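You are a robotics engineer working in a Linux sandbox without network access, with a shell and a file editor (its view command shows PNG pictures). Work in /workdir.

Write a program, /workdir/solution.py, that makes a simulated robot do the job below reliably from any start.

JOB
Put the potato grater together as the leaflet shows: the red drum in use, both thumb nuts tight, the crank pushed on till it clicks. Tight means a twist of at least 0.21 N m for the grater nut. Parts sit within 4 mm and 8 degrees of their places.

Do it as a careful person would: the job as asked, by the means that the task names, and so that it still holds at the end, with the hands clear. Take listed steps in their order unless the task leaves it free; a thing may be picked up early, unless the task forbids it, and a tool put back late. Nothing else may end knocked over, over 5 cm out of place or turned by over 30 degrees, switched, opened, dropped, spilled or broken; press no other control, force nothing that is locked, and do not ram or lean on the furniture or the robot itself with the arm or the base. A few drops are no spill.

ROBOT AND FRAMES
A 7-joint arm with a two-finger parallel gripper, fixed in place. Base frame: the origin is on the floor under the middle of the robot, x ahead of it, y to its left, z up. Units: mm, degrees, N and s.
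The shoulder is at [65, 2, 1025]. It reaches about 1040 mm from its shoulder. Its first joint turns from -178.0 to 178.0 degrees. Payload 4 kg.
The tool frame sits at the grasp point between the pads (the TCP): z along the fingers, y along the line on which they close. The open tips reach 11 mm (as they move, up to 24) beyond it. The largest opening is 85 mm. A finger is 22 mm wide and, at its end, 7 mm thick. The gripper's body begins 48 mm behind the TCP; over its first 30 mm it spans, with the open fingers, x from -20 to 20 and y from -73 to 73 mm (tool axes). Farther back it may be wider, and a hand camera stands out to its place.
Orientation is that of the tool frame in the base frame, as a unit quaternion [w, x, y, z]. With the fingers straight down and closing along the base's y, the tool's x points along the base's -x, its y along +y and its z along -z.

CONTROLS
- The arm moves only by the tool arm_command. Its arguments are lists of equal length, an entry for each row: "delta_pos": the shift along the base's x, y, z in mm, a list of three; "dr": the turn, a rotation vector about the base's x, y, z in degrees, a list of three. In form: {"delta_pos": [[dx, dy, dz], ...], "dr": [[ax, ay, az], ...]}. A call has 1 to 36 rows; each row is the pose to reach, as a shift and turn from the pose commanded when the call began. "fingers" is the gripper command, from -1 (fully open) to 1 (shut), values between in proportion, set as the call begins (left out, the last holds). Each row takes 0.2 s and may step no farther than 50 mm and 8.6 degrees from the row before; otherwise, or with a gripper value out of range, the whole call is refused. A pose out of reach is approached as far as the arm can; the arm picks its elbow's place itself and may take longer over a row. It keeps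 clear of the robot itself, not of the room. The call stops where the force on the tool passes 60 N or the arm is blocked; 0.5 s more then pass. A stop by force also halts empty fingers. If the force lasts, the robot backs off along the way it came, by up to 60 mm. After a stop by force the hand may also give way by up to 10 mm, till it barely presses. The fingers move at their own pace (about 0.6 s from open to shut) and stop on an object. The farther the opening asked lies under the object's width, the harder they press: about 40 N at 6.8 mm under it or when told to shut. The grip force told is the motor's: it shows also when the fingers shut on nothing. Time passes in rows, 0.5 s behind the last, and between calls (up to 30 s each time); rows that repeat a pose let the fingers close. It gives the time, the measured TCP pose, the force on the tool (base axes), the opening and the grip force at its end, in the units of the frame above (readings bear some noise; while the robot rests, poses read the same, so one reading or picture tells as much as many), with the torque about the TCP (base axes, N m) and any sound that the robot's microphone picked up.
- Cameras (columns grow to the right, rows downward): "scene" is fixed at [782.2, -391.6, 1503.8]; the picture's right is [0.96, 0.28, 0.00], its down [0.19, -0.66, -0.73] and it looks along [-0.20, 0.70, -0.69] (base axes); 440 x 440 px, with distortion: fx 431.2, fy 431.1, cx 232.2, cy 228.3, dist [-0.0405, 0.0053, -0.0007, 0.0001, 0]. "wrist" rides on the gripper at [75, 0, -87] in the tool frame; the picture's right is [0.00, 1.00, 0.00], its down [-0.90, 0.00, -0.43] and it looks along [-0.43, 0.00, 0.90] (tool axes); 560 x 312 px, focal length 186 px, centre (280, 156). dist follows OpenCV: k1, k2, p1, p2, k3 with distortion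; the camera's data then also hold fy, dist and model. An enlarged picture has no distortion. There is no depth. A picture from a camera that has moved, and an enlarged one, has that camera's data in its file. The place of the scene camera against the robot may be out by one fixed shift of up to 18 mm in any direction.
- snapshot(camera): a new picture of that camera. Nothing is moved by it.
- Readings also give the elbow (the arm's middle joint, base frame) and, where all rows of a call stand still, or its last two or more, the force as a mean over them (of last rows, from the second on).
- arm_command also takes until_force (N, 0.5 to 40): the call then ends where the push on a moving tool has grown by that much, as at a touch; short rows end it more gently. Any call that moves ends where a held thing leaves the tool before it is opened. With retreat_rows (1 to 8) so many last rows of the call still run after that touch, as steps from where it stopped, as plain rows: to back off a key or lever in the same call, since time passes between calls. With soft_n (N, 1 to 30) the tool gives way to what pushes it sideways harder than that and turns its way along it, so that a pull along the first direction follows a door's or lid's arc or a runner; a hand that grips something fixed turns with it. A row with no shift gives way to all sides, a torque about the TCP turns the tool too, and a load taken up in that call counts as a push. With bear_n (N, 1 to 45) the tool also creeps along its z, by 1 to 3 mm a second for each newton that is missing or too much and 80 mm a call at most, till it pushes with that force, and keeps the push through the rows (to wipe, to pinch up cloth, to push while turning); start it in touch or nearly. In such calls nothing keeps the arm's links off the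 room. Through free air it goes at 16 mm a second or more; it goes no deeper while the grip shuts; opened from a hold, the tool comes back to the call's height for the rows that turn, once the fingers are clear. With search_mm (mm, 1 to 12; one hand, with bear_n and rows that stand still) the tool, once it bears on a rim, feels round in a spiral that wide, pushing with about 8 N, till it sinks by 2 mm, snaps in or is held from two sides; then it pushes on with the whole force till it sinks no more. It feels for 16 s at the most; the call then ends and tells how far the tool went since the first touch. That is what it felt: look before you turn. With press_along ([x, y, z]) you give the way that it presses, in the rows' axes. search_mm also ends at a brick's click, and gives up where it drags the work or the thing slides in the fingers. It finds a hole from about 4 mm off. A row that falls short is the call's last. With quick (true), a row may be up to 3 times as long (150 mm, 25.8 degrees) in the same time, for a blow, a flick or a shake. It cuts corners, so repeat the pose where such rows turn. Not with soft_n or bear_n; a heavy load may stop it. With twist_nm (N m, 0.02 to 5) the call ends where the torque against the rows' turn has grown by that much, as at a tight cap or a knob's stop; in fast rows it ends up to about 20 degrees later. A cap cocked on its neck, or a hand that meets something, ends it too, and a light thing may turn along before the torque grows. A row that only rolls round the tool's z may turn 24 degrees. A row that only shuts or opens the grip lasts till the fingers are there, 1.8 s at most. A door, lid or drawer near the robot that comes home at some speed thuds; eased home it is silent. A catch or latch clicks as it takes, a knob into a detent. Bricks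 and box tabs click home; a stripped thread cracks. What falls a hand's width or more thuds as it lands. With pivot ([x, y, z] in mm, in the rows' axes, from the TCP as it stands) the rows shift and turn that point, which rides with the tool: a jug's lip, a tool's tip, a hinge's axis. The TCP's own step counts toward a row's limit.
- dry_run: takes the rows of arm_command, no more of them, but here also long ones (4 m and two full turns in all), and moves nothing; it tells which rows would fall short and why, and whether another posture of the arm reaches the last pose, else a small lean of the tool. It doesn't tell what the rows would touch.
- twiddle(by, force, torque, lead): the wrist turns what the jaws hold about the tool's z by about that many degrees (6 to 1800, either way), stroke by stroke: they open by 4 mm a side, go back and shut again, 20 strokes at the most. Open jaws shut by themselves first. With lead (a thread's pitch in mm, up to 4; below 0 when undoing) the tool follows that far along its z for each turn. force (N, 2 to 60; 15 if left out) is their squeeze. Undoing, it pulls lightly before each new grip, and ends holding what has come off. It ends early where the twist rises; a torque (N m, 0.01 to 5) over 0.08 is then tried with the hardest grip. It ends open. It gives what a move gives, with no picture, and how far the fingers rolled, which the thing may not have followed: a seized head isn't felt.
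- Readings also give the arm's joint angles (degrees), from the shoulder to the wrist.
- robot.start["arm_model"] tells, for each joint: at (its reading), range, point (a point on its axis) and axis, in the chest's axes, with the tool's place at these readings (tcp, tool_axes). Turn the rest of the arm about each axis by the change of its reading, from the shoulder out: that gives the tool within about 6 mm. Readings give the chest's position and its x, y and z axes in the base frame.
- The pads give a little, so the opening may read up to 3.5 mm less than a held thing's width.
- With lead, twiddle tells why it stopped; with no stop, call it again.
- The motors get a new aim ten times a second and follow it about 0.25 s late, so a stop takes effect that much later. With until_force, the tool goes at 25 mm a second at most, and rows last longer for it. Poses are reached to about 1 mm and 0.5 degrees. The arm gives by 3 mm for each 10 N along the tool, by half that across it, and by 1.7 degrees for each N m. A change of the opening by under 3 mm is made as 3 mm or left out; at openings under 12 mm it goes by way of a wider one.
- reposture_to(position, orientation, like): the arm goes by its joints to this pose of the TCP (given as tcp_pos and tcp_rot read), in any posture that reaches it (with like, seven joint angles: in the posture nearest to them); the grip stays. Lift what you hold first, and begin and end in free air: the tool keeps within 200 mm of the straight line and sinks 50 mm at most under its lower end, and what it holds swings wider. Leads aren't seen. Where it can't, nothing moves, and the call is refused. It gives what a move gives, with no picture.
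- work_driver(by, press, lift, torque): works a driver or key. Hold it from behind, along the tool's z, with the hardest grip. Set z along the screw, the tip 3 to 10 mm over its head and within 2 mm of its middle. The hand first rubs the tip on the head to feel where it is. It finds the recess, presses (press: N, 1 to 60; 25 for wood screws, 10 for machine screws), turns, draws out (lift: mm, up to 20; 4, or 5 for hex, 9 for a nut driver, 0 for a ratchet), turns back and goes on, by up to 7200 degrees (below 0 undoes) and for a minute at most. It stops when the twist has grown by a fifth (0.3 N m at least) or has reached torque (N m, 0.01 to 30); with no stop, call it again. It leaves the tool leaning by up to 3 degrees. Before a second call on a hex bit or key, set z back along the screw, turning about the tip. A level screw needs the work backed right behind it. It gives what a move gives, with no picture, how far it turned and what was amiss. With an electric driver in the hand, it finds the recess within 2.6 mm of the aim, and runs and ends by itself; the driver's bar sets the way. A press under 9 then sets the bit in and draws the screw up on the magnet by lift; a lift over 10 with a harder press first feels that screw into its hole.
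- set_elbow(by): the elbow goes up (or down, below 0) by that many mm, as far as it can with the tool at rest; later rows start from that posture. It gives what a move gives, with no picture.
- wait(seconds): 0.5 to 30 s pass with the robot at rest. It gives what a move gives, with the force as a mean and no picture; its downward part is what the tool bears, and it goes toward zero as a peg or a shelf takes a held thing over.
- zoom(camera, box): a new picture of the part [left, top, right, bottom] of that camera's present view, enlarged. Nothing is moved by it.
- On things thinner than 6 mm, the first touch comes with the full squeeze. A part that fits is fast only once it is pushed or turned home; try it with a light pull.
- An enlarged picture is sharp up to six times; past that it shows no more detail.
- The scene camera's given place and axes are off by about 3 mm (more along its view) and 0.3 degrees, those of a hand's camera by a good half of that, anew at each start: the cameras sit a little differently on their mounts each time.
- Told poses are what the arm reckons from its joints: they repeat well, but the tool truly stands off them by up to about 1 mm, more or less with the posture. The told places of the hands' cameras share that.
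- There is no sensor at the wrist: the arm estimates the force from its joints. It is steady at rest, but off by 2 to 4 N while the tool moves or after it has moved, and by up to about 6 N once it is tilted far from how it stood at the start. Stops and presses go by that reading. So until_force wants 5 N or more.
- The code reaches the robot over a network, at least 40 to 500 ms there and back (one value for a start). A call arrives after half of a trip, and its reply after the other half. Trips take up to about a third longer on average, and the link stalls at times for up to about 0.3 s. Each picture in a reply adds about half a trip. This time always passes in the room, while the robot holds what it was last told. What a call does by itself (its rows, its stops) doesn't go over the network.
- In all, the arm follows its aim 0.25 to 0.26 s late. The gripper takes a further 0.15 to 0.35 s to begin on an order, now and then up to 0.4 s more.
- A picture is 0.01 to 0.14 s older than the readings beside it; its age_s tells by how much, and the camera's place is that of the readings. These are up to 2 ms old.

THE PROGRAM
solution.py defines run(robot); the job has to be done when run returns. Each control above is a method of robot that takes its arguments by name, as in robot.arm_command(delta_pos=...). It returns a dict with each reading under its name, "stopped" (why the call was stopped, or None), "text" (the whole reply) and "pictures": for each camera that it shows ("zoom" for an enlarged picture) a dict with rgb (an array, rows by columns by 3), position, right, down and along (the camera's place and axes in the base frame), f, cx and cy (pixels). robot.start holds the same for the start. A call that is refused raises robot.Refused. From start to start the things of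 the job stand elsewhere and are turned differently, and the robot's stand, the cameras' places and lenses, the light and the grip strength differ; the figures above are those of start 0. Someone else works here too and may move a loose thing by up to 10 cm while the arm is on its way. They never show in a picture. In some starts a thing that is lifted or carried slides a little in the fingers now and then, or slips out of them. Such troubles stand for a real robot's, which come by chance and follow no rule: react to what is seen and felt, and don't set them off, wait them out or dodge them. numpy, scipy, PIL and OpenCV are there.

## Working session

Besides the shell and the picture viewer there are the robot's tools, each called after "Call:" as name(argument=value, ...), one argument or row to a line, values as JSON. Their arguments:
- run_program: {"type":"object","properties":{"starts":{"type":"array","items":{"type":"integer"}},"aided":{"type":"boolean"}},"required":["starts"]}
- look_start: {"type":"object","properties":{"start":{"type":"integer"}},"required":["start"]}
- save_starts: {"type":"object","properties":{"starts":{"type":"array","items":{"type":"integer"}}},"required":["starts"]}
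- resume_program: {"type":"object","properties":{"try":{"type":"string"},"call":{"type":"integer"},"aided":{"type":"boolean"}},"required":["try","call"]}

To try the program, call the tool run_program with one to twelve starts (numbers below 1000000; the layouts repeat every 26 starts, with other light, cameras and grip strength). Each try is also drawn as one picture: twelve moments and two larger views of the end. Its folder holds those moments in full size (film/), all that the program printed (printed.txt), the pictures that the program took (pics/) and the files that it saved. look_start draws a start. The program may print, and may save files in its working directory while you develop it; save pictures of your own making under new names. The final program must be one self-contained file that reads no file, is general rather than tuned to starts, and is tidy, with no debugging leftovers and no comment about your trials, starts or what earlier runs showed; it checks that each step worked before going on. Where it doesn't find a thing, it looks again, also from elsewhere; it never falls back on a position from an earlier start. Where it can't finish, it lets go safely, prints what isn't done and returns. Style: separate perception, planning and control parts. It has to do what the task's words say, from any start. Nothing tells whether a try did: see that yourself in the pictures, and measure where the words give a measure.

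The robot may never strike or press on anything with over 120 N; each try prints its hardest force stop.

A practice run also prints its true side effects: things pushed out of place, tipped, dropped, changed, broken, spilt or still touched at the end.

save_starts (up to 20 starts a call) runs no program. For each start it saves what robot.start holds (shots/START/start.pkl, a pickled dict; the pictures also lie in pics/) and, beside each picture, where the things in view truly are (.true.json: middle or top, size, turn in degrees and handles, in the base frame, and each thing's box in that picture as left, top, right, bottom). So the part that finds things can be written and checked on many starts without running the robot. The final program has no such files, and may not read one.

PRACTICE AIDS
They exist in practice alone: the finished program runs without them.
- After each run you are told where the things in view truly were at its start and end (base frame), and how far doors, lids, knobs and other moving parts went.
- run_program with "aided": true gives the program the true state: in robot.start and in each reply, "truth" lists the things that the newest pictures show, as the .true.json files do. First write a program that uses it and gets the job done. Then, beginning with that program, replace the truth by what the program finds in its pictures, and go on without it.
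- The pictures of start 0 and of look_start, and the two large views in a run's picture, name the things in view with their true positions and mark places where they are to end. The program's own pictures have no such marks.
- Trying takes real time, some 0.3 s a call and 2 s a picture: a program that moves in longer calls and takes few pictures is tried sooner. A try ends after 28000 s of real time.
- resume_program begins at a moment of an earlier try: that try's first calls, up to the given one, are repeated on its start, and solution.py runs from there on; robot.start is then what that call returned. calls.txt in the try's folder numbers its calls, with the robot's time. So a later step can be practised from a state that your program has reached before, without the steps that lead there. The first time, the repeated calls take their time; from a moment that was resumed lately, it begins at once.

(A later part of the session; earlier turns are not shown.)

View /workdir/tmp/a.png

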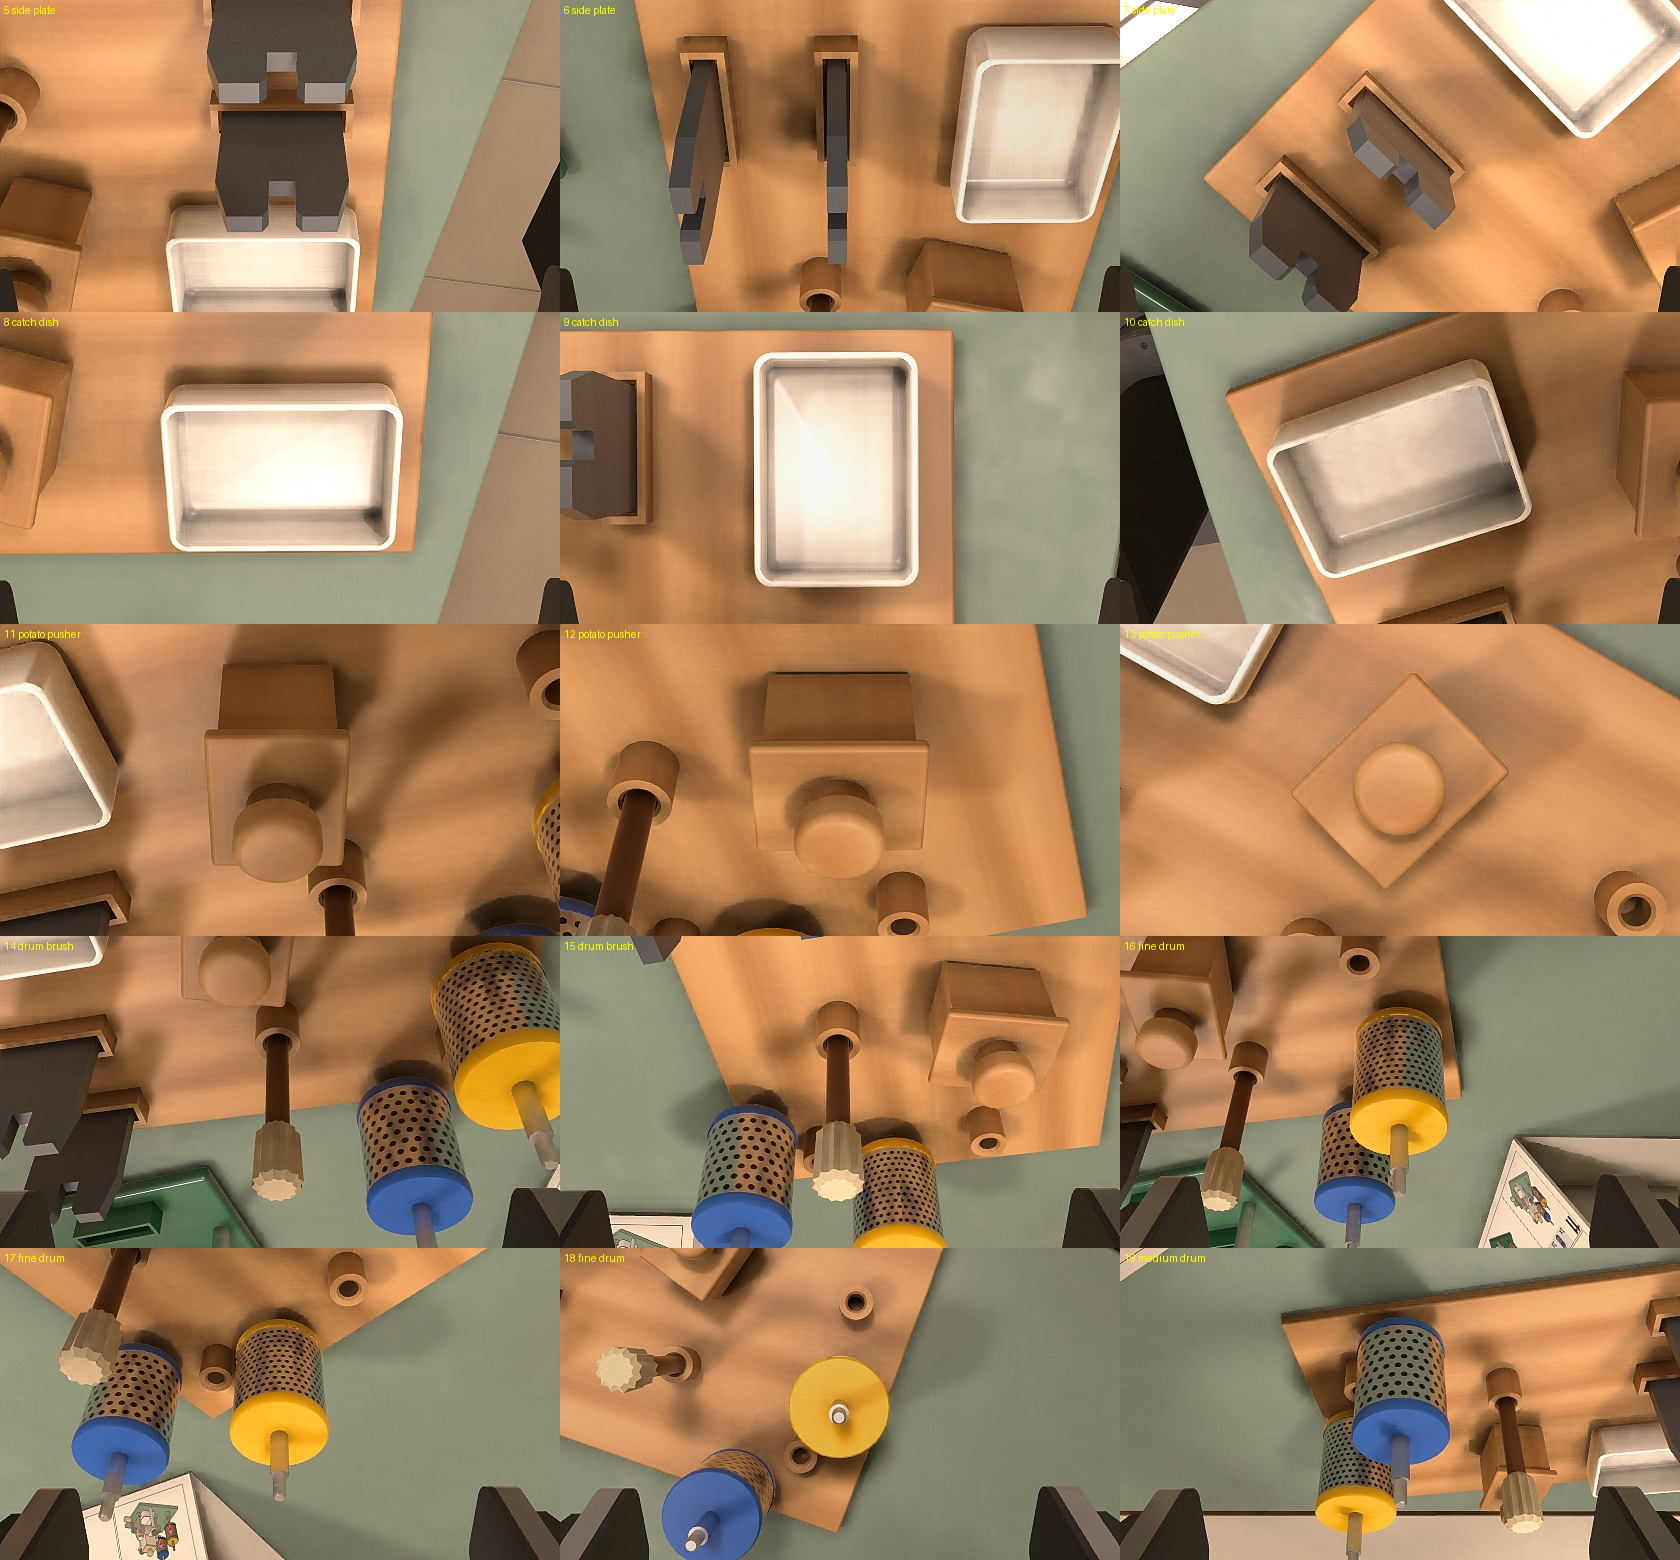

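View /workdir/tmp/b.png

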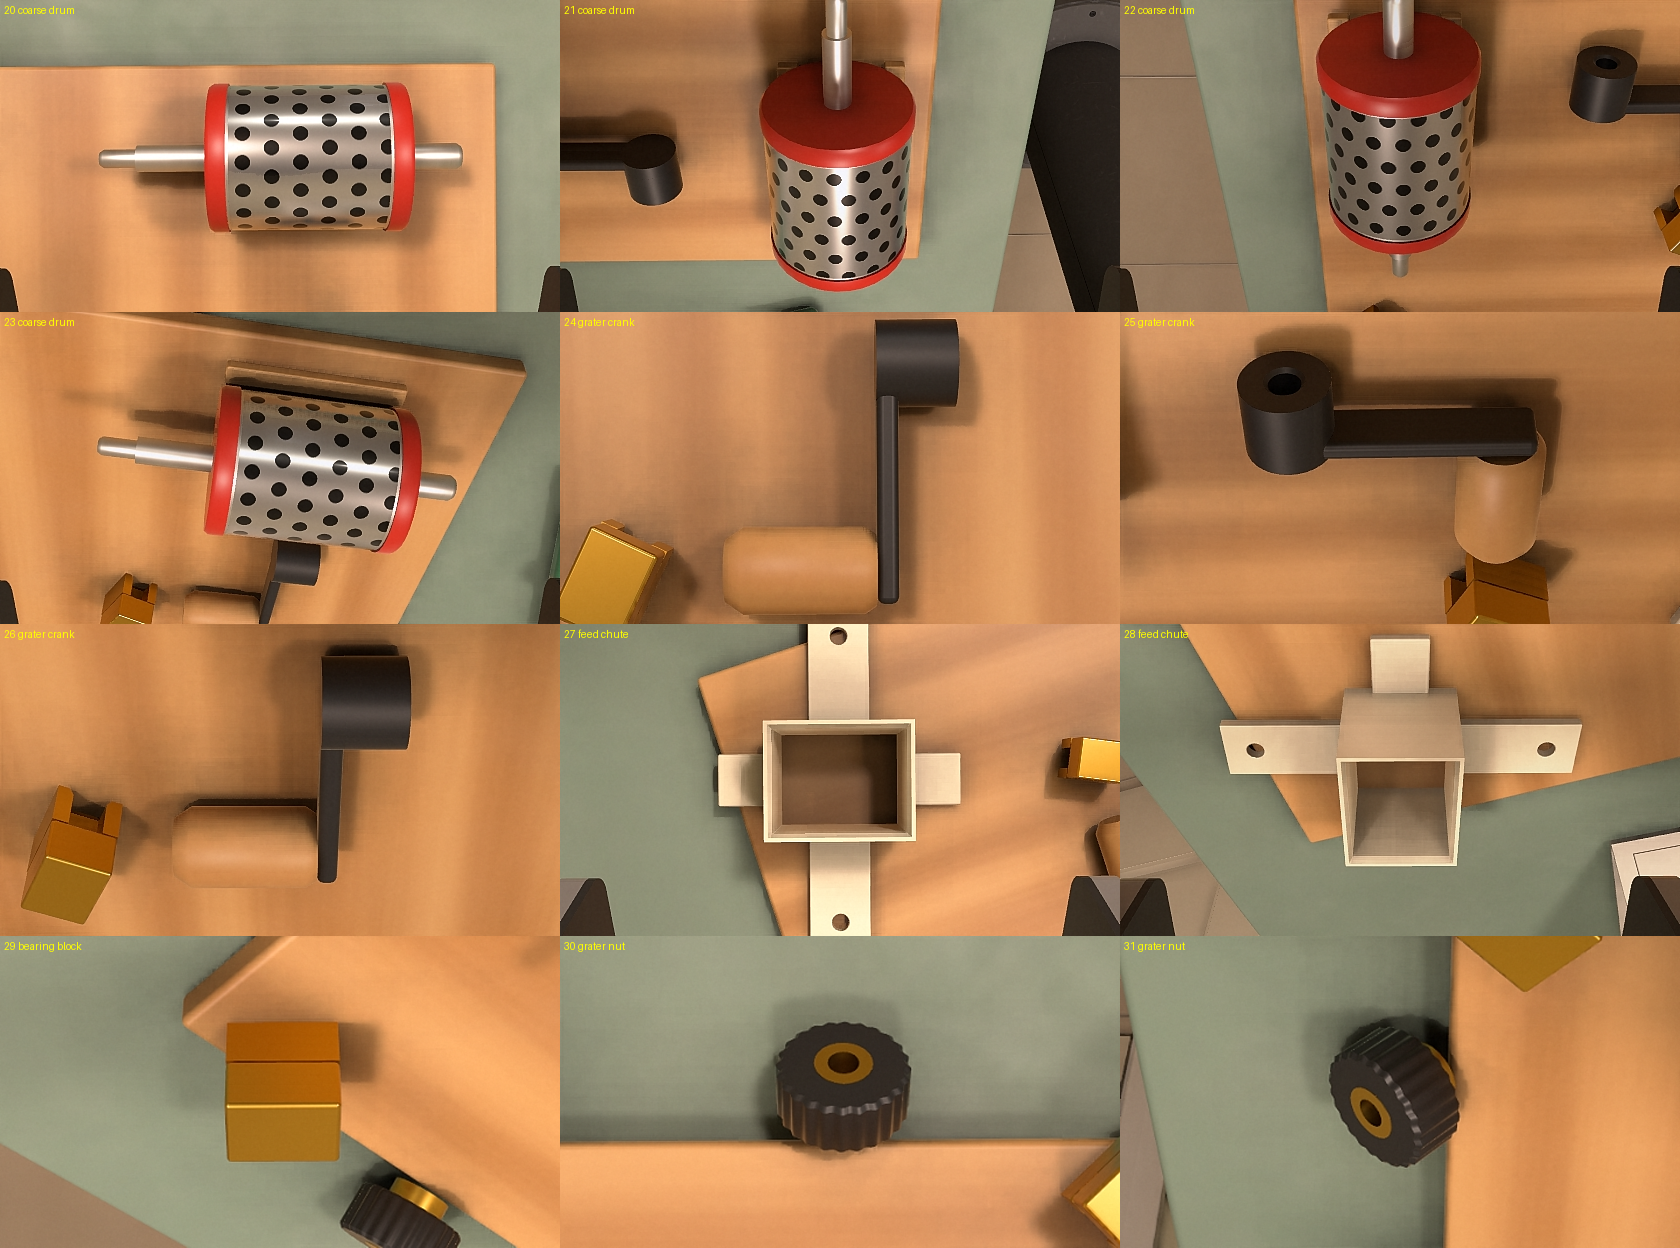

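```bash
cd /workdir; mkdir -p src; cat > src/a_geometry.py <<'EOF'
"""Puts the potato grater together as its leaflet shows.

The file has five sections: geometry, models of the parts, perception, planning and control.
Lengths are in mm, angles in degrees unless named otherwise; a pose is a 4 x 4 matrix.
"""
import itertools

import cv2
import numpy as np
from scipy import ndimage
from scipy.spatial import ConvexHull, cKDTree
from scipy.spatial.transform import Rotation

# ======================================================================================
# Geometry
# ======================================================================================

X, Y, Z = np.eye(3)


def unit(v):
    v = np.asarray(v, float)
    return v / np.maximum(np.linalg.norm(v, axis=-1, keepdims=True), 1e-12)


def turn(axis, degrees):
    """The rotation matrix for a turn about an axis."""
    x, y, z = unit(axis)
    cross = np.array([[0, -z, y], [z, 0, -x], [-y, x, 0]])
    a = np.radians(degrees)
    return np.eye(3) + np.sin(a) * cross + (1 - np.cos(a)) * cross @ cross


def rotvec(rot):
    return Rotation.from_matrix(rot).as_rotvec(degrees=True)


def from_rotvec(v):
    size = np.linalg.norm(v)
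    return turn(v, size) if size > 1e-9 else np.eye(3)


def angle_between(a, b):
    return float(np.degrees(np.arccos(np.clip(unit(a) @ unit(b), -1, 1))))


def turn_between(a, b):
    """The shortest rotation that takes direction a to direction b."""
    axis = np.cross(a, b)
    if np.linalg.norm(axis) < 1e-9:
        axis = np.cross(a, X if abs(unit(a)[0]) < 0.9 else Y)
    return turn(axis, angle_between(a, b))


def turn_size(a, b):
    """The angle between the orientations of two poses."""
    return float(np.degrees(np.arccos(np.clip((np.sum(a[:3, :3] * b[:3, :3]) - 1) / 2, -1, 1))))


def pose(at=(0, 0, 0), rot=None):
    m = np.eye(4)
    m[:3, 3] = at
    if rot is not None:
        m[:3, :3] = rot
    return m


def inverse(m):
    return pose(-m[:3, :3].T @ m[:3, 3], m[:3, :3].T)


def apply(m, points):
    return np.asarray(points, float) @ m[:3, :3].T + m[:3, 3]


def shifted(m, by):
    return pose(m[:3, 3] + by, m[:3, :3])


def turned(m, rot, about):
    return pose(about + rot @ (m[:3, 3] - about), rot @ m[:3, :3])


def heading(v):
    return float(np.degrees(np.arctan2(v[1], v[0])))


class Shape:
    """A rigid thing, made of convex solids, with samples of its edges and of its skin."""

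    SHARP = np.cos(np.radians(50))

    def __init__(self, spacing=2.0):
        self.spacing = spacing
        self.solids = []
        self.marks = []

    def solid(self, corners, colour, edges=True):
        hull = ConvexHull(np.asarray(corners, float))
        self.solids.append((hull, colour, edges))

    def box(self, x, y, z, colour, bevel=0.0, edges=True):
        corners = np.array(list(itertools.product(x, y, z)), float)
        if bevel:
            inward = np.sign(corners.mean(0) - corners) * bevel
            corners = np.vstack([corners + inward * (1 - axis) for axis in (X, Y, Z)])
        self.solid(corners, colour, edges)

    def lathe(self, profile, colour, at=(0, 0), sides=32, edges=True):
        """A convex solid of revolution about z; profile lists (radius, z)."""
        self.solid(np.vstack([self.circle(r, z, at, sides) for r, z in profile]), colour, edges)

    def rod(self, radius, z, colour, at=(0, 0), sides=32, edges=True):
        self.lathe([(radius, z[0]), (radius, z[1])], colour, at, sides, edges)

    def mark(self, outline, normal=Z):
        """A closed line on a face: the rim of a hole or a change of colour."""
        self.marks.append((np.asarray(outline, float), np.asarray(normal, float)))

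    @staticmethod
    def circle(radius, z, at=(0, 0), sides=32):
        a = np.linspace(0, 2 * np.pi, sides, endpoint=False)
        r = radius * (1 + 3.3 / sides ** 2)
        return np.c_[at[0] + r * np.cos(a), at[1] + r * np.sin(a), np.full(sides, float(z))]

    @staticmethod
    def oblong(half_x, half_y, z, at=(0, 0), corner=0.0):
        points = []
        for k, (sx, sy) in enumerate(((1, 1), (-1, 1), (-1, -1), (1, -1))):
            for a in np.radians(90 * k + (np.linspace(0, 90, 5) if corner else np.zeros(1))):
                points.append((at[0] + sx * (half_x - corner) + corner * np.cos(a),
                               at[1] + sy * (half_y - corner) + corner * np.sin(a), z))
        return np.array(points)

    def finish(self):
        planes = [np.unique(hull.equations.round(6) + 0.0, axis=0) for hull, _, _ in self.solids]
        self.planes = np.vstack(planes)
        self.firsts = np.cumsum([0] + [len(p) for p in planes[:-1]])
        self.corners = np.vstack([hull.points[hull.vertices] for hull, _, _ in self.solids])
        self.middle = (self.corners.min(0) + self.corners.max(0)) / 2
        self.radius = np.linalg.norm(self.corners - self.middle, axis=1).max()
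        self.corners = self.corners[ConvexHull(self.corners).vertices]
        self._sample_edges()
        self._sample_skin()
        return self

    def gaps(self, points):
        """How far each point lies outside each solid (below 0: inside)."""
        return np.maximum.reduceat(points @ self.planes[:, :3].T + self.planes[:, 3], self.firsts, axis=1)

    def gap(self, points):
        return self.gaps(points).min(1)

    def hides(self, points, eye, slack=0.0):
        """Which of the points this shape hides from the eye, all in the shape's frame."""
        near = points @ self.planes[:, :3].T + self.planes[:, 3] - slack
        far = self.planes[:, :3] @ eye + self.planes[:, 3] - slack
        fall = near - far
        fall[np.abs(fall) < 1e-9] = 1e-9
        crossing = near / fall
        enter = np.maximum.reduceat(np.where(fall > 0, crossing, 0), self.firsts, axis=1)
        leave = np.minimum.reduceat(np.where(fall < 0, crossing, 1), self.firsts, axis=1)
        return (np.maximum(enter, 0) < np.minimum(leave, 1)).any(1)

    def _along(self, a, b):
        count = max(1, round(np.linalg.norm(b - a) / self.spacing))
        points = a + np.outer((np.arange(count) + 0.5) / count, b - a)
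        return points, np.linalg.norm(b - a) / count

    def _sample_edges(self):
        rows = []

        def add(a, b, left, right, sharp, owner):
            points, length = self._along(a, b)
            rest = np.r_[unit(b - a), left, right, sharp, length, owner]
            rows.append(np.c_[points, np.tile(rest, (len(points), 1))])

        for index, (hull, _, edges) in enumerate(self.solids):
            for face, others in enumerate(hull.neighbors if edges else ()):
                for k, other in enumerate(others):
                    left, right = hull.equations[face, :3], hull.equations[other, :3]
                    if other > face and left @ right < 0.9999:
                        a, b = hull.points[np.delete(hull.simplices[face], k)]
                        add(a, b, left, right, left @ right < self.SHARP, index)
        for outline, normal in self.marks:
            for a, b in zip(outline, np.roll(outline, 1, axis=0)):
                add(a, b, normal, normal, True, -1)
        rows = np.vstack(rows)
        points, left, right, owner = rows[:, :3], rows[:, 6:9], rows[:, 9:12], rows[:, 14].astype(int)
        colours = np.array([colour for _, colour, _ in self.solids])
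        keep = self.gap(points) > -0.05
        for face, beyond in ((left, right), (right, left)):
            onward = unit(beyond - face * np.sum(face * beyond, axis=1, keepdims=True))
            under = self.gaps(points + 0.3 * onward - 0.2 * face) < 0
            open_above = self.gap(points + 0.3 * onward + 0.2 * face) > 0
            seam = (under & (colours[None] == colours[owner][:, None])).any(1) & open_above
            keep &= ~seam | (owner < 0)
        rows = rows[keep]
        self.edge_at, self.edge_along = rows[:, :3], rows[:, 3:6]
        self.edge_left, self.edge_right = rows[:, 6:9], rows[:, 9:12]
        self.edge_sharp, self.edge_length = rows[:, 12] > 0, rows[:, 13]

    def _sample_skin(self):
        random = np.random.default_rng(0)
        points, normals, colours = [], [], []
        for hull, colour, _ in self.solids:
            a, b, c = hull.points[hull.simplices].transpose(1, 0, 2)
            area = np.cumsum(np.linalg.norm(np.cross(b - a, c - a), axis=1) / 2)
            count = max(8, int(area[-1] / self.spacing ** 2))
            face = np.searchsorted(area, (np.arange(count) + 0.5) / count * area[-1])
            mix = random.dirichlet((1, 1, 1), count)
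            points.append(mix[:, :1] * a[face] + mix[:, 1:2] * b[face] + mix[:, 2:] * c[face])
            normals.append(hull.equations[face, :3])
            colours.append(np.full(count, colour))
        points, normals, colours = np.vstack(points), np.vstack(normals), np.concatenate(colours)
        keep = random.permutation(np.flatnonzero(self.gap(points + 0.1 * normals) > 0))
        self.skin_at, self.skin_normal, self.skin_colour = points[keep], normals[keep], colours[keep]

    def seen_edges(self, eye, most):
        """Up to about `most` points, with directions, of the edges that show from the eye."""
        ray = unit(eye - self.edge_at)
        left, right = np.sum(ray * self.edge_left, axis=1), np.sum(ray * self.edge_right, axis=1)
        outline = left * right < 0
        index = np.flatnonzero(outline | (self.edge_sharp & (np.minimum(left, right) > 0.1)))
        if not len(index):
            return np.zeros((0, 3)), np.zeros((0, 3)), np.zeros(0, bool)
        length = np.cumsum(self.edge_length[index] * np.linalg.norm(np.cross(ray[index], self.edge_along[index]), axis=1))
        index = np.unique(index[np.searchsorted(length, (np.arange(most) + 0.5) / most * length[-1])])
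        lifted = self.edge_at[index] + 0.7 * ray[index]
        index = index[~self.hides(lifted, eye, slack=-0.03)]
        return self.edge_at[index], self.edge_along[index], outline[index]

    def seen_skin(self, eye, most):
        """Points of the skin, with their colours, spread evenly over what shows from the eye."""
        at, normal = self.skin_at[:5 * most], self.skin_normal[:5 * most]
        facing = np.sum(unit(eye - at) * normal, axis=1)
        index = np.flatnonzero(facing > (np.arange(len(at)) * 0.618) % 1)
        index = index[~self.hides(at[index] + 0.3 * normal[index], eye)]
        return at[index], self.skin_colour[index]
EOF
cat > exp/pmodels.py <<'EOF'
# parametrised models used for measuring only
exec(open('/workdir/src/a_geometry.py').read())
P0={
'base':dict(hx=110,hy=82,t=10,bev=1.2,s1=4,s2=88,sx=7.5,sy=31.5,st=26,ix=4.7,iy=28.7,px=46,py=66,pr=7,ph=119,tr=3,th=135,kx=-72,ky=50,kr=10,ki=5.7,kh=30,bx=-90,br=11,bi=6.7,bh=30),
'side plate':dict(t=4,w=28,h=89,zs=70,wt=24,n=5.5,zn=67,zc=82,nt=8),
'catch dish':dict(hx=35,hy=50,h=30,c=7,w=2.5,tp=1.5),
'potato pusher':dict(hx=27,hy=21,h=46,lx=30,ly=24,lt=52,bev=1,nr=8,kr=12,k0=60,k1=76,kf=4),
'drum brush':dict(r=6,h=90,R=10.3,t=121),
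'drum':dict(R=28,r=27.3,s=5,z0=20,z1=28,z2=88,z3=96,z4=122,z5=136,q=4,b=1),
'grater crank':dict(R=11.5,h=22,bore=4.3,a0=16,a1=21.5,aw=7,al=62,hx=52,hr=11,h1=58,hc=3),
'feed chute':dict(hx=31,hy=25,w=2.5,h=48,t=4,ax=56,aw=12,by=80,bw=14,py=66,pr=4),
'bearing block':dict(hx=9,hy=12,h=25,l=12,ix=4.5,bev=.6),
'grater nut':dict(R=13.7,z=4,h=18,b=7,r=3,br=6,c=.7),
}
def make(name,p):
    p=type('P',(),p); s=Shape(3.0 if name=='base' else 1.5)
    if name=='base':
        s.box((-p.hx,p.hx),(-p.hy,p.hy),(0,p.t),0,p.bev)
        for x in (p.s1,p.s2):
            s.box((x-p.sx,x+p.sx),(-p.sy,p.sy),(p.t,p.st),0); s.mark(s.oblong(p.ix,p.iy,p.st,(x,0)))
        for k in (-1,1):
            s.rod(p.pr,(p.t,p.ph),1,(p.px,k*p.py)); s.rod(p.tr,(p.ph,p.th),1,(p.px,k*p.py),16)
            s.rod(p.kr,(p.t,p.kh),0,(p.kx,k*p.ky)); s.mark(s.circle(p.ki,p.kh,(p.kx,k*p.ky)))
        s.rod(p.br,(p.t,p.bh),0,(p.bx,0)); s.mark(s.circle(p.bi,p.bh,(p.bx,0)))
    if name=='side plate':
        s.box((-p.t,p.t),(-p.w,p.w),(0,p.zn),0)
        for k in (-1,1): s.solid([(x,k*y,z) for x in (-p.t,p.t) for y,z in ((p.w,p.zn),(p.w,p.zs),(p.wt,p.h),(p.nt,p.h),(p.n,p.zc),(p.n,p.zn))],0)
    if name=='catch dish':
        s.solid(np.vstack([s.oblong(p.hx,p.hy,p.h,corner=p.c),s.oblong(p.hx-p.tp,p.hy-p.tp,0,corner=p.c)]),0); s.mark(s.oblong(p.hx-p.w,p.hy-p.w,p.h,corner=p.c-p.w))
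    if name=='potato pusher':
        s.box((-p.hx,p.hx),(-p.hy,p.hy),(0,p.h),0); s.box((-p.lx,p.lx),(-p.ly,p.ly),(p.h,p.lt),0,p.bev); s.rod(p.nr,(p.lt,p.k0),0)
        f=p.kf; s.lathe([(p.kr-f,p.k0),(p.kr-.3*f,p.k0+.3*f),(p.kr,p.k0+f),(p.kr,p.k1-f),(p.kr-.3*f,p.k1-.3*f),(p.kr-f,p.k1)],0)
    if name=='drum brush':
        s.rod(p.r,(0,p.h),0); s.rod(p.R,(p.h,p.t),1)
    if name=='drum':
        s.rod(p.s,(0,p.z0),1); s.rod(p.R,(p.z0,p.z1),0); s.rod(p.r,(p.z1,p.z2),1,edges=False); s.rod(p.R,(p.z2,p.z3),0); s.rod(p.s,(p.z3,p.z4),1); s.rod(p.q,(p.z4,p.z5),1)
    if name=='grater crank':
        s.rod(p.R,(0,p.h),0); s.mark(s.circle(p.bore,0),-Z); s.box((0,p.al),(-p.aw,p.aw),(p.a0,p.a1),0,.8)
        s.lathe([(p.hr-p.hc,p.a1),(p.hr,p.a1+p.hc),(p.hr,p.h1-p.hc),(p.hr-p.hc,p.h1)],1,(p.hx,0))
    if name=='feed chute':
        for k in (-1,1):
            s.box((k*(p.hx-p.w),k*p.hx),(-p.hy,p.hy),(0,p.h),0); s.box((-p.hx+p.w,p.hx-p.w),(k*(p.hy-p.w),k*p.hy),(0,p.h),0)
            s.box((k*p.hx,k*p.ax),(-p.aw,p.aw),(0,p.t),0); s.box((-p.bw,p.bw),(k*p.hy,k*p.by),(0,p.t),0); s.mark(s.circle(p.pr,p.t,(0,k*p.py)))
    if name=='bearing block':
        s.box((-p.hx,p.hx),(-p.hy,p.hy),(p.l,p.h),0,p.bev)
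        for k in (-1,1): s.box((k*p.ix,k*p.hx),(-p.hy,p.hy),(0,p.l),0)
    if name=='grater nut':
        s.rod(p.b,(0,p.z),1); s.lathe([(p.R,p.z),(p.R,p.h-p.c),(p.R-p.c,p.h)],0); s.mark(s.circle(p.r,p.h)); s.mark(s.circle(p.br,p.h))
    return s.finish()
EOF
cat > exp/measure.py <<'EOF'
import pickle,sys,json,os
exec(open('/workdir/exp/pmodels.py').read())
from PIL import Image,ImageDraw
class V:
    def __init__(s,pic,off=np.zeros(6)):
        s.pic=pic;s.rgb=pic['rgb'];s.img=cv2.GaussianBlur(np.sqrt(s.rgb.astype(np.float32)+4),(0,0),.7);s.set(off)
    def set(s,off):
        p=s.pic;R=Rotation.from_matrix(np.array([p['right'],p['down'],p['along']]).T).as_matrix()
        s.T=pose(p['position'],R)@pose(off[:3],from_rotvec(off[3:]));s.Ti=inverse(s.T);s.eye=s.T[:3,3]
    def proj(s,P):
        c=apply(s.Ti,P);return c[:,:2]/c[:,2:]*s.pic['f']+[s.pic['cx']-.5,s.pic['cy']-.5]
def match(v,sh,T,L):
    P,t,o=sh.seen_edges(apply(inverse(T),v.eye),900)
    W=apply(T,P);u=v.proj(W);d=unit(v.proj(W+.2*t@T[:3,:3].T)-u);n=np.c_[-d[:,1],d[:,0]]
    h,w=v.rgb.shape[:2];ok=(u[:,0]>3)&(u[:,0]<w-4)&(u[:,1]>3)&(u[:,1]<h-4)
    P,t,u,d,n=P[ok],t[ok],u[ok],d[ok],n[ok]
    ds=np.arange(-L-1,L+1.01,.5);pr=0
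    for k in (-1.5,0,1.5):
        g=(u[:,None]+n[:,None]*ds[None,:,None]+k*d[:,None]).astype(np.float32)
        pr=pr+cv2.remap(v.img,g[...,0],g[...,1],cv2.INTER_LINEAR,borderMode=cv2.BORDER_REPLICATE)/3
    G=np.linalg.norm(pr[:,2:]-pr[:,:-2],axis=2);ds=ds[1:-1]
    pk=(G[:,1:-1]>=G[:,2:])&(G[:,1:-1]>G[:,:-2])
    S=np.where(pk,np.sqrt(G[:,1:-1]),0)*np.exp(-.5*(ds[1:-1]/(L*.8))**2);j=S.argmax(1)+1;i=np.arange(len(j))
    a,b,c=G[i,j-1],G[i,j],G[i,j+1];sub=np.clip(.5*(a-c)/(a-2*b+c-1e-9),-1,1)
    wt=np.clip(b/.35,0,1)**2*(S.max(1)>0)
    return P,t,n,u+n*(ds[j]+.5*sub)[:,None],wt
def fit(name,par,groups,off,free,fitoff=False,Ls=(12,8,6,4,3,3,2),lockz=False):
    # groups: list of [T, views]
    for L in Ls:
        sh=make(name,par);pert=[]
        for k in free:
            q=dict(par);q[k]+=.05;s2=make(name,q)
            pert.append(s2)
        N=6*len(groups)+6+len(free);A=[];B=[];Wt=[]
        for gi,g in enumerate(groups):
            T=g[0]
            for v in g[1]:
                v.set(off);P,t,n,m,wt=match(v,sh,T,L)
                if not len(P):continue
                u=v.proj(apply(T,P));J=np.zeros((len(P),N));f=lambda uu:np.sum((uu-u)*n,1)
                for k in range(6):
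                    e=np.zeros(6);e[k]=.01
                    J[:,6*gi+k]=f(v.proj(apply(turned(shifted(T,e[:3]),from_rotvec(e[3:]),T[:3,3]+e[:3]),P)))/.01
                    v.set(off+e);J[:,6*len(groups)+k]=f(v.proj(apply(T,P)))/.01;v.set(off)
                for k,s2 in enumerate(pert):
                    tree=cKDTree(np.c_[s2.edge_at,np.abs(s2.edge_along)*3]);_,ix=tree.query(np.c_[P,np.abs(t)*3]);dl=s2.edge_at[ix]-P
                    dl-=s2.edge_along[ix]*np.sum(dl*s2.edge_along[ix],1,keepdims=True);dl[np.linalg.norm(dl,axis=1)>.12]=0
                    J[:,6*len(groups)+6+k]=f(v.proj(apply(T,P+dl)))/.05
                A.append(J);B.append(np.sum((m-u)*n,1));Wt.append(wt)
        A=np.vstack(A);B=np.concatenate(B);Wt=np.concatenate(Wt)
        reg=np.r_[np.tile([.01,.01,1e6 if lockz else .01,1e6 if lockz else .01,1e6 if lockz else .01,.01],len(groups)),[.01]*3 if fitoff else [1e9]*3,[50]*3 if fitoff else [1e9]*3,[3]*len(free)]
        x=np.zeros(N)
        for it in range(8):
            r=B-A@x;w=Wt/(1+(r/max(.8,L/3))**2);x=np.linalg.solve(A.T@(A*w[:,None])+np.diag(reg),A.T@(w*B))
        for gi,g in enumerate(groups):
            e=x[6*gi:6*gi+6];g[0]=turned(shifted(g[0],e[:3]),from_rotvec(e[3:]),g[0][:3,3]+e[:3])
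        off=off+x[6*len(groups):6*len(groups)+6]
        for k,key in enumerate(free): par[key]+=x[6*len(groups)+6+k]
    print(name,'med res',np.median(np.abs(r[Wt>.5])).round(2),'off',off.round(2),[(g[0][:3,3].round(1).tolist(),rotvec(g[0][:3,:3]).round(1).tolist()) for g in groups])
    print({k:round(float(v),2) for k,v in par.items()})
    return off
def draw(v,sh,T,sc=2):
    im=cv2.resize(v.rgb,None,fx=sc,fy=sc,interpolation=cv2.INTER_CUBIC)
    P,t,o=sh.seen_edges(apply(inverse(T),v.eye),900)
    for u in v.proj(apply(T,P)): cv2.circle(im,tuple(((u+.5)*sc-.5).round().astype(int).tolist()),1 if sc>1.5 else 0,(255,0,255),-1)
    return im
def crop(v,sh,T,size=420):
    u=v.proj(apply(T,sh.corners));c=(u.min(0)+u.max(0))/2;r=(u.max(0)-u.min(0)).max()/2*1.15;sc=size/2/r
    im=cv2.warpAffine(v.rgb,np.array([[sc,0,size/2-c[0]*sc],[0,sc,size/2-c[1]*sc]]),(size,size),flags=cv2.INTER_CUBIC)
    P,t,o=sh.seen_edges(apply(inverse(T),v.eye),500)
    for u in v.proj(apply(T,P)):
        x,y=((u-c)*sc+size/2).round().astype(int)
        if 0<=x<size-1 and 0<=y<size-1: im[y:y+2,x:x+2]=(0,255,255)
    return im
def save(ims,out,cols):
    while len(ims)%cols: ims.append(np.zeros_like(ims[0]))
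    Image.fromarray(np.vstack([np.hstack(ims[i:i+cols]) for i in range(0,len(ims),cols)])).save(out)
EOF
cat > exp/m1.py <<'EOF'
exec(open('/workdir/exp/measure.py').read())
D=pickle.load(open('tmp/data1.pkl','rb'));Vs=[V(d[1]) for d in D]
par=dict(P0['base']);g=[[pose((385,-168,740),turn(Z,108)),Vs[:5]]]
off=fit('base',par,g,np.zeros(6),[],True,(6,4,3))
off=fit('base',par,g,off,[k for k in par if k not in('hx','bev')],True,(12,10,8,6,4,3,2,2))
sh=make('base',par)
save([draw(v,sh,g[0][0],1.6) for v in Vs[:4]],'tmp/a.png',2)
pickle.dump(off,open('tmp/off1.pkl','wb'))
EOF
time python3 exp/m1.py
```

```text
base med res 0.61 off [ 0.76  0.42 -5.36  0.04 -0.15  0.32] [([384.2, -167.7, 744.4], [0.8, -0.1, 108.2])]
{'hx': 110.0, 'hy': 82.0, 't': 10.0, 'bev': 1.2, 's1': 4.0, 's2': 88.0, 'sx': 7.5, 'sy': 31.5, 'st': 26.0, 'ix': 4.7, 'iy': 28.7, 'px': 46.0, 'py': 66.0, 'pr': 7.0, 'ph': 119.0, 'tr': 3.0, 'th': 135.0, 'kx': -72.0, 'ky': 50.0, 'kr': 10.0, 'ki': 5.7, 'kh': 30.0, 'bx': -90.0, 'br': 11.0, 'bi': 6.7, 'bh': 30.0}
base med res 0.29 off [ 1.69 -1.26 -8.15 -0.21 -0.29  0.5 ] [([384.5, -168.3, 751.8], [0.2, 0.1, 107.9])]
{'hx': 110.0, 'hy': 82.57, 't': 2.74, 'bev': 1.2, 's1': 0.85, 's2': 89.6, 'sx': 1.37, 'sy': 30.87, 'st': 23.05, 'ix': 5.73, 'iy': 30.37, 'px': 41.42, 'py': 67.39, 'pr': 7.13, 'ph': 106.94, 'tr': 1.94, 'th': 125.3, 'kx': -68.63, 'ky': 50.9, 'kr': 5.49, 'ki': 5.45, 'kh': 25.07, 'bx': -93.05, 'br': 6.71, 'bi': 6.52, 'bh': 25.08}
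real	0m14.013s
user	0m26.080s
sys	0m0.364s
```

View /workdir/tmp/a.png

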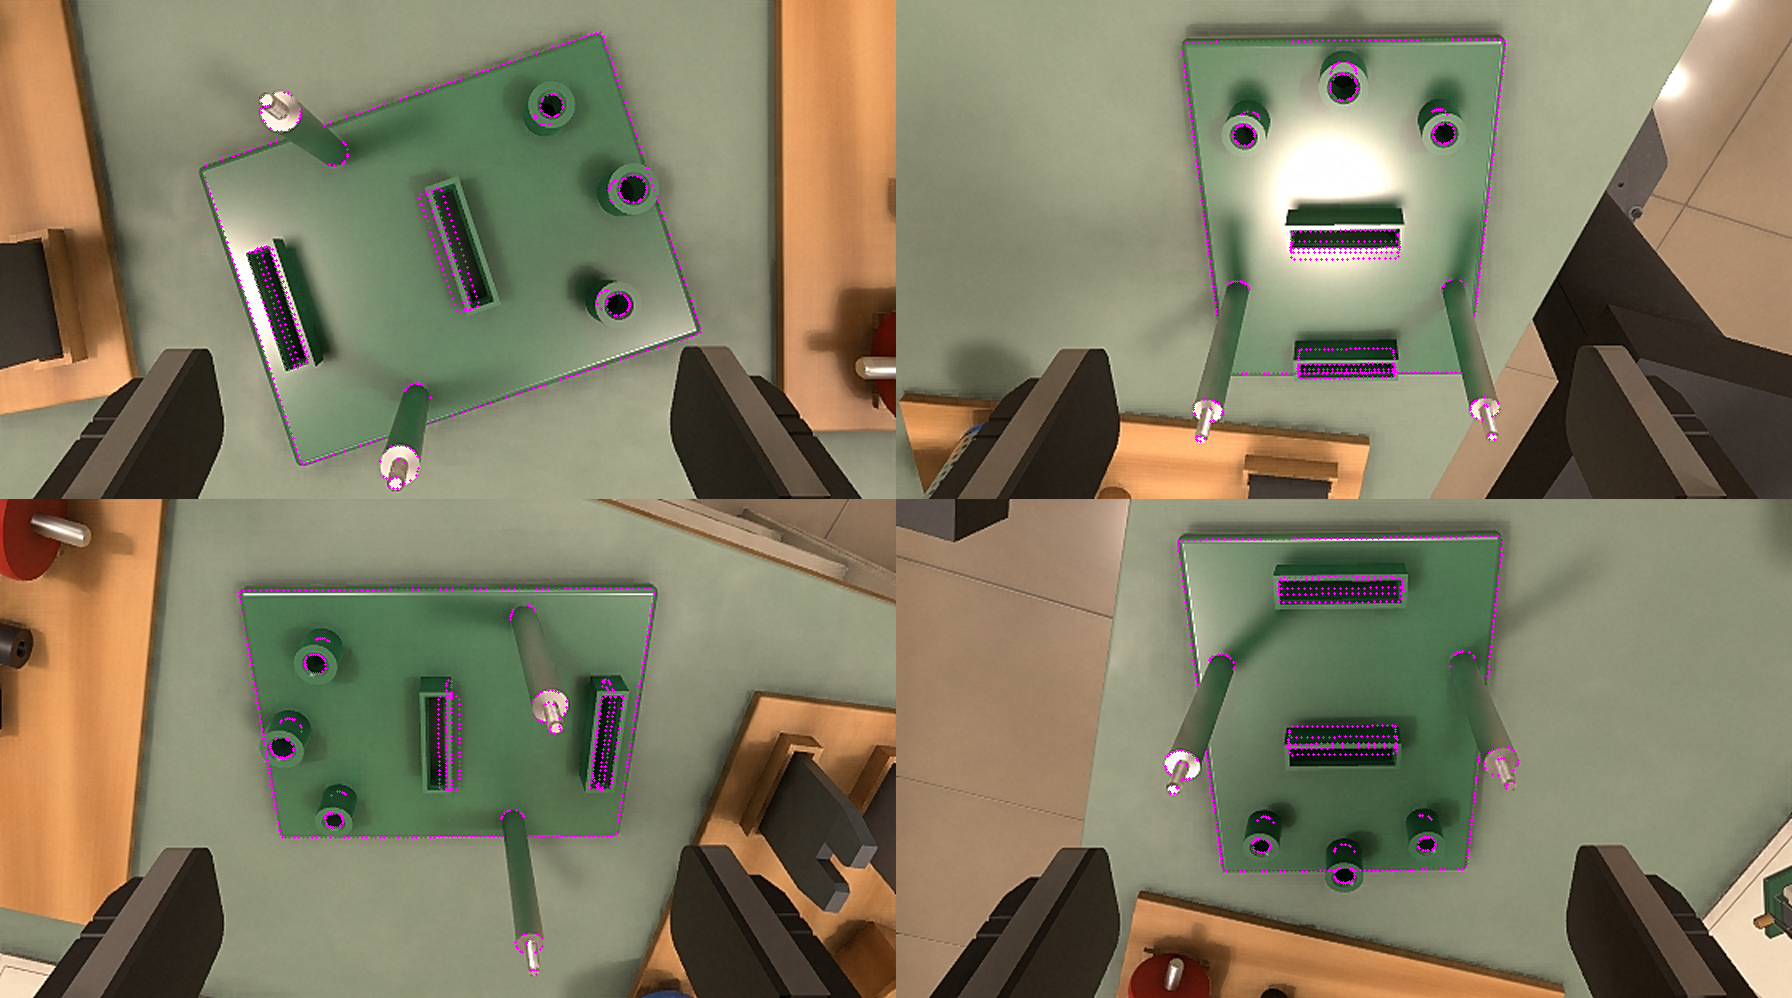

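```bash
cd /workdir; python3 - <<'EOF'
s=open('src/a_geometry.py').read()
s=s.replace("""            under = self.gaps(points + 0.3 * onward - 0.2 * face) < 0
""","""            under = self.gaps(points + 0.3 * onward - 0.2 * face) < 0
            under[np.arange(len(points)), owner] = False
""")
open('src/a_geometry.py','w').write(s)
EOF
export OMP_NUM_THREADS=1 OPENBLAS_NUM_THREADS=1
cat > exp/m1.py <<'EOF'
exec(open('/workdir/exp/measure.py').read())
D=pickle.load(open('tmp/data1.pkl','rb'));Vs=[V(d[1]) for d in D]
par=dict(P0['base']);par.update(s1=-5,s2=87,st=28,px=41,py=66,kx=-68,ky=50,bx=-92,kh=30,bh=30,ph=117,th=135,t=10,sx=8,sy=32,ix=5,iy=29)
g=[[pose((384.5,-168.3,740),turn(Z,108)),Vs[:5]]]
off=fit('base',par,g,np.array([1.,-1,0,0,0,0]),[],True,(6,4,3),lockz=True)
off=fit('base',par,g,off,[k for k in par if k not in('hx','hy','bev','t')],True,(4,4,3,3,2,2),lockz=True)
sh=make('base',par)
save([crop(v,sh,g[0][0],640) for v in Vs[:4]],'tmp/a.png',2)
pickle.dump(off,open('tmp/off1.pkl','wb'))
EOF
time python3 exp/m1.py
```

```text
base med res 0.78 off [-0.84  1.86 -1.59  0.49  0.1  -0.33] [([384.8, -168.0, 740.0], [0.0, -0.0, 108.8])]
{'hx': 110.0, 'hy': 82.0, 't': 10.0, 'bev': 1.2, 's1': -5.0, 's2': 87.0, 'sx': 8.0, 'sy': 32.0, 'st': 28.0, 'ix': 5.0, 'iy': 29.0, 'px': 41.0, 'py': 66.0, 'pr': 7.0, 'ph': 117.0, 'tr': 3.0, 'th': 135.0, 'kx': -68.0, 'ky': 50.0, 'kr': 10.0, 'ki': 5.7, 'kh': 30.0, 'bx': -92.0, 'br': 11.0, 'bi': 6.7, 'bh': 30.0}
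base med res 0.39 off [ 1.81  1.31 -3.12  0.39 -0.33  0.45] [([384.8, -168.3, 740.0], [0.0, -0.0, 108.0])]
{'hx': 110.0, 'hy': 82.0, 't': 10.0, 'bev': 1.2, 's1': -6.46, 's2': 88.46, 'sx': 8.19, 'sy': 32.6, 'st': 31.68, 'ix': 5.77, 'iy': 30.12, 'px': 40.91, 'py': 66.56, 'pr': 6.92, 'ph': 116.52, 'tr': 2.13, 'th': 135.04, 'kx': -68.14, 'ky': 50.55, 'kr': 10.89, 'ki': 5.42, 'kh': 34.99, 'bx': -92.41, 'br': 11.97, 'bi': 6.48, 'bh': 34.99}
real	0m10.523s
user	0m9.961s
sys	0m0.572s
```

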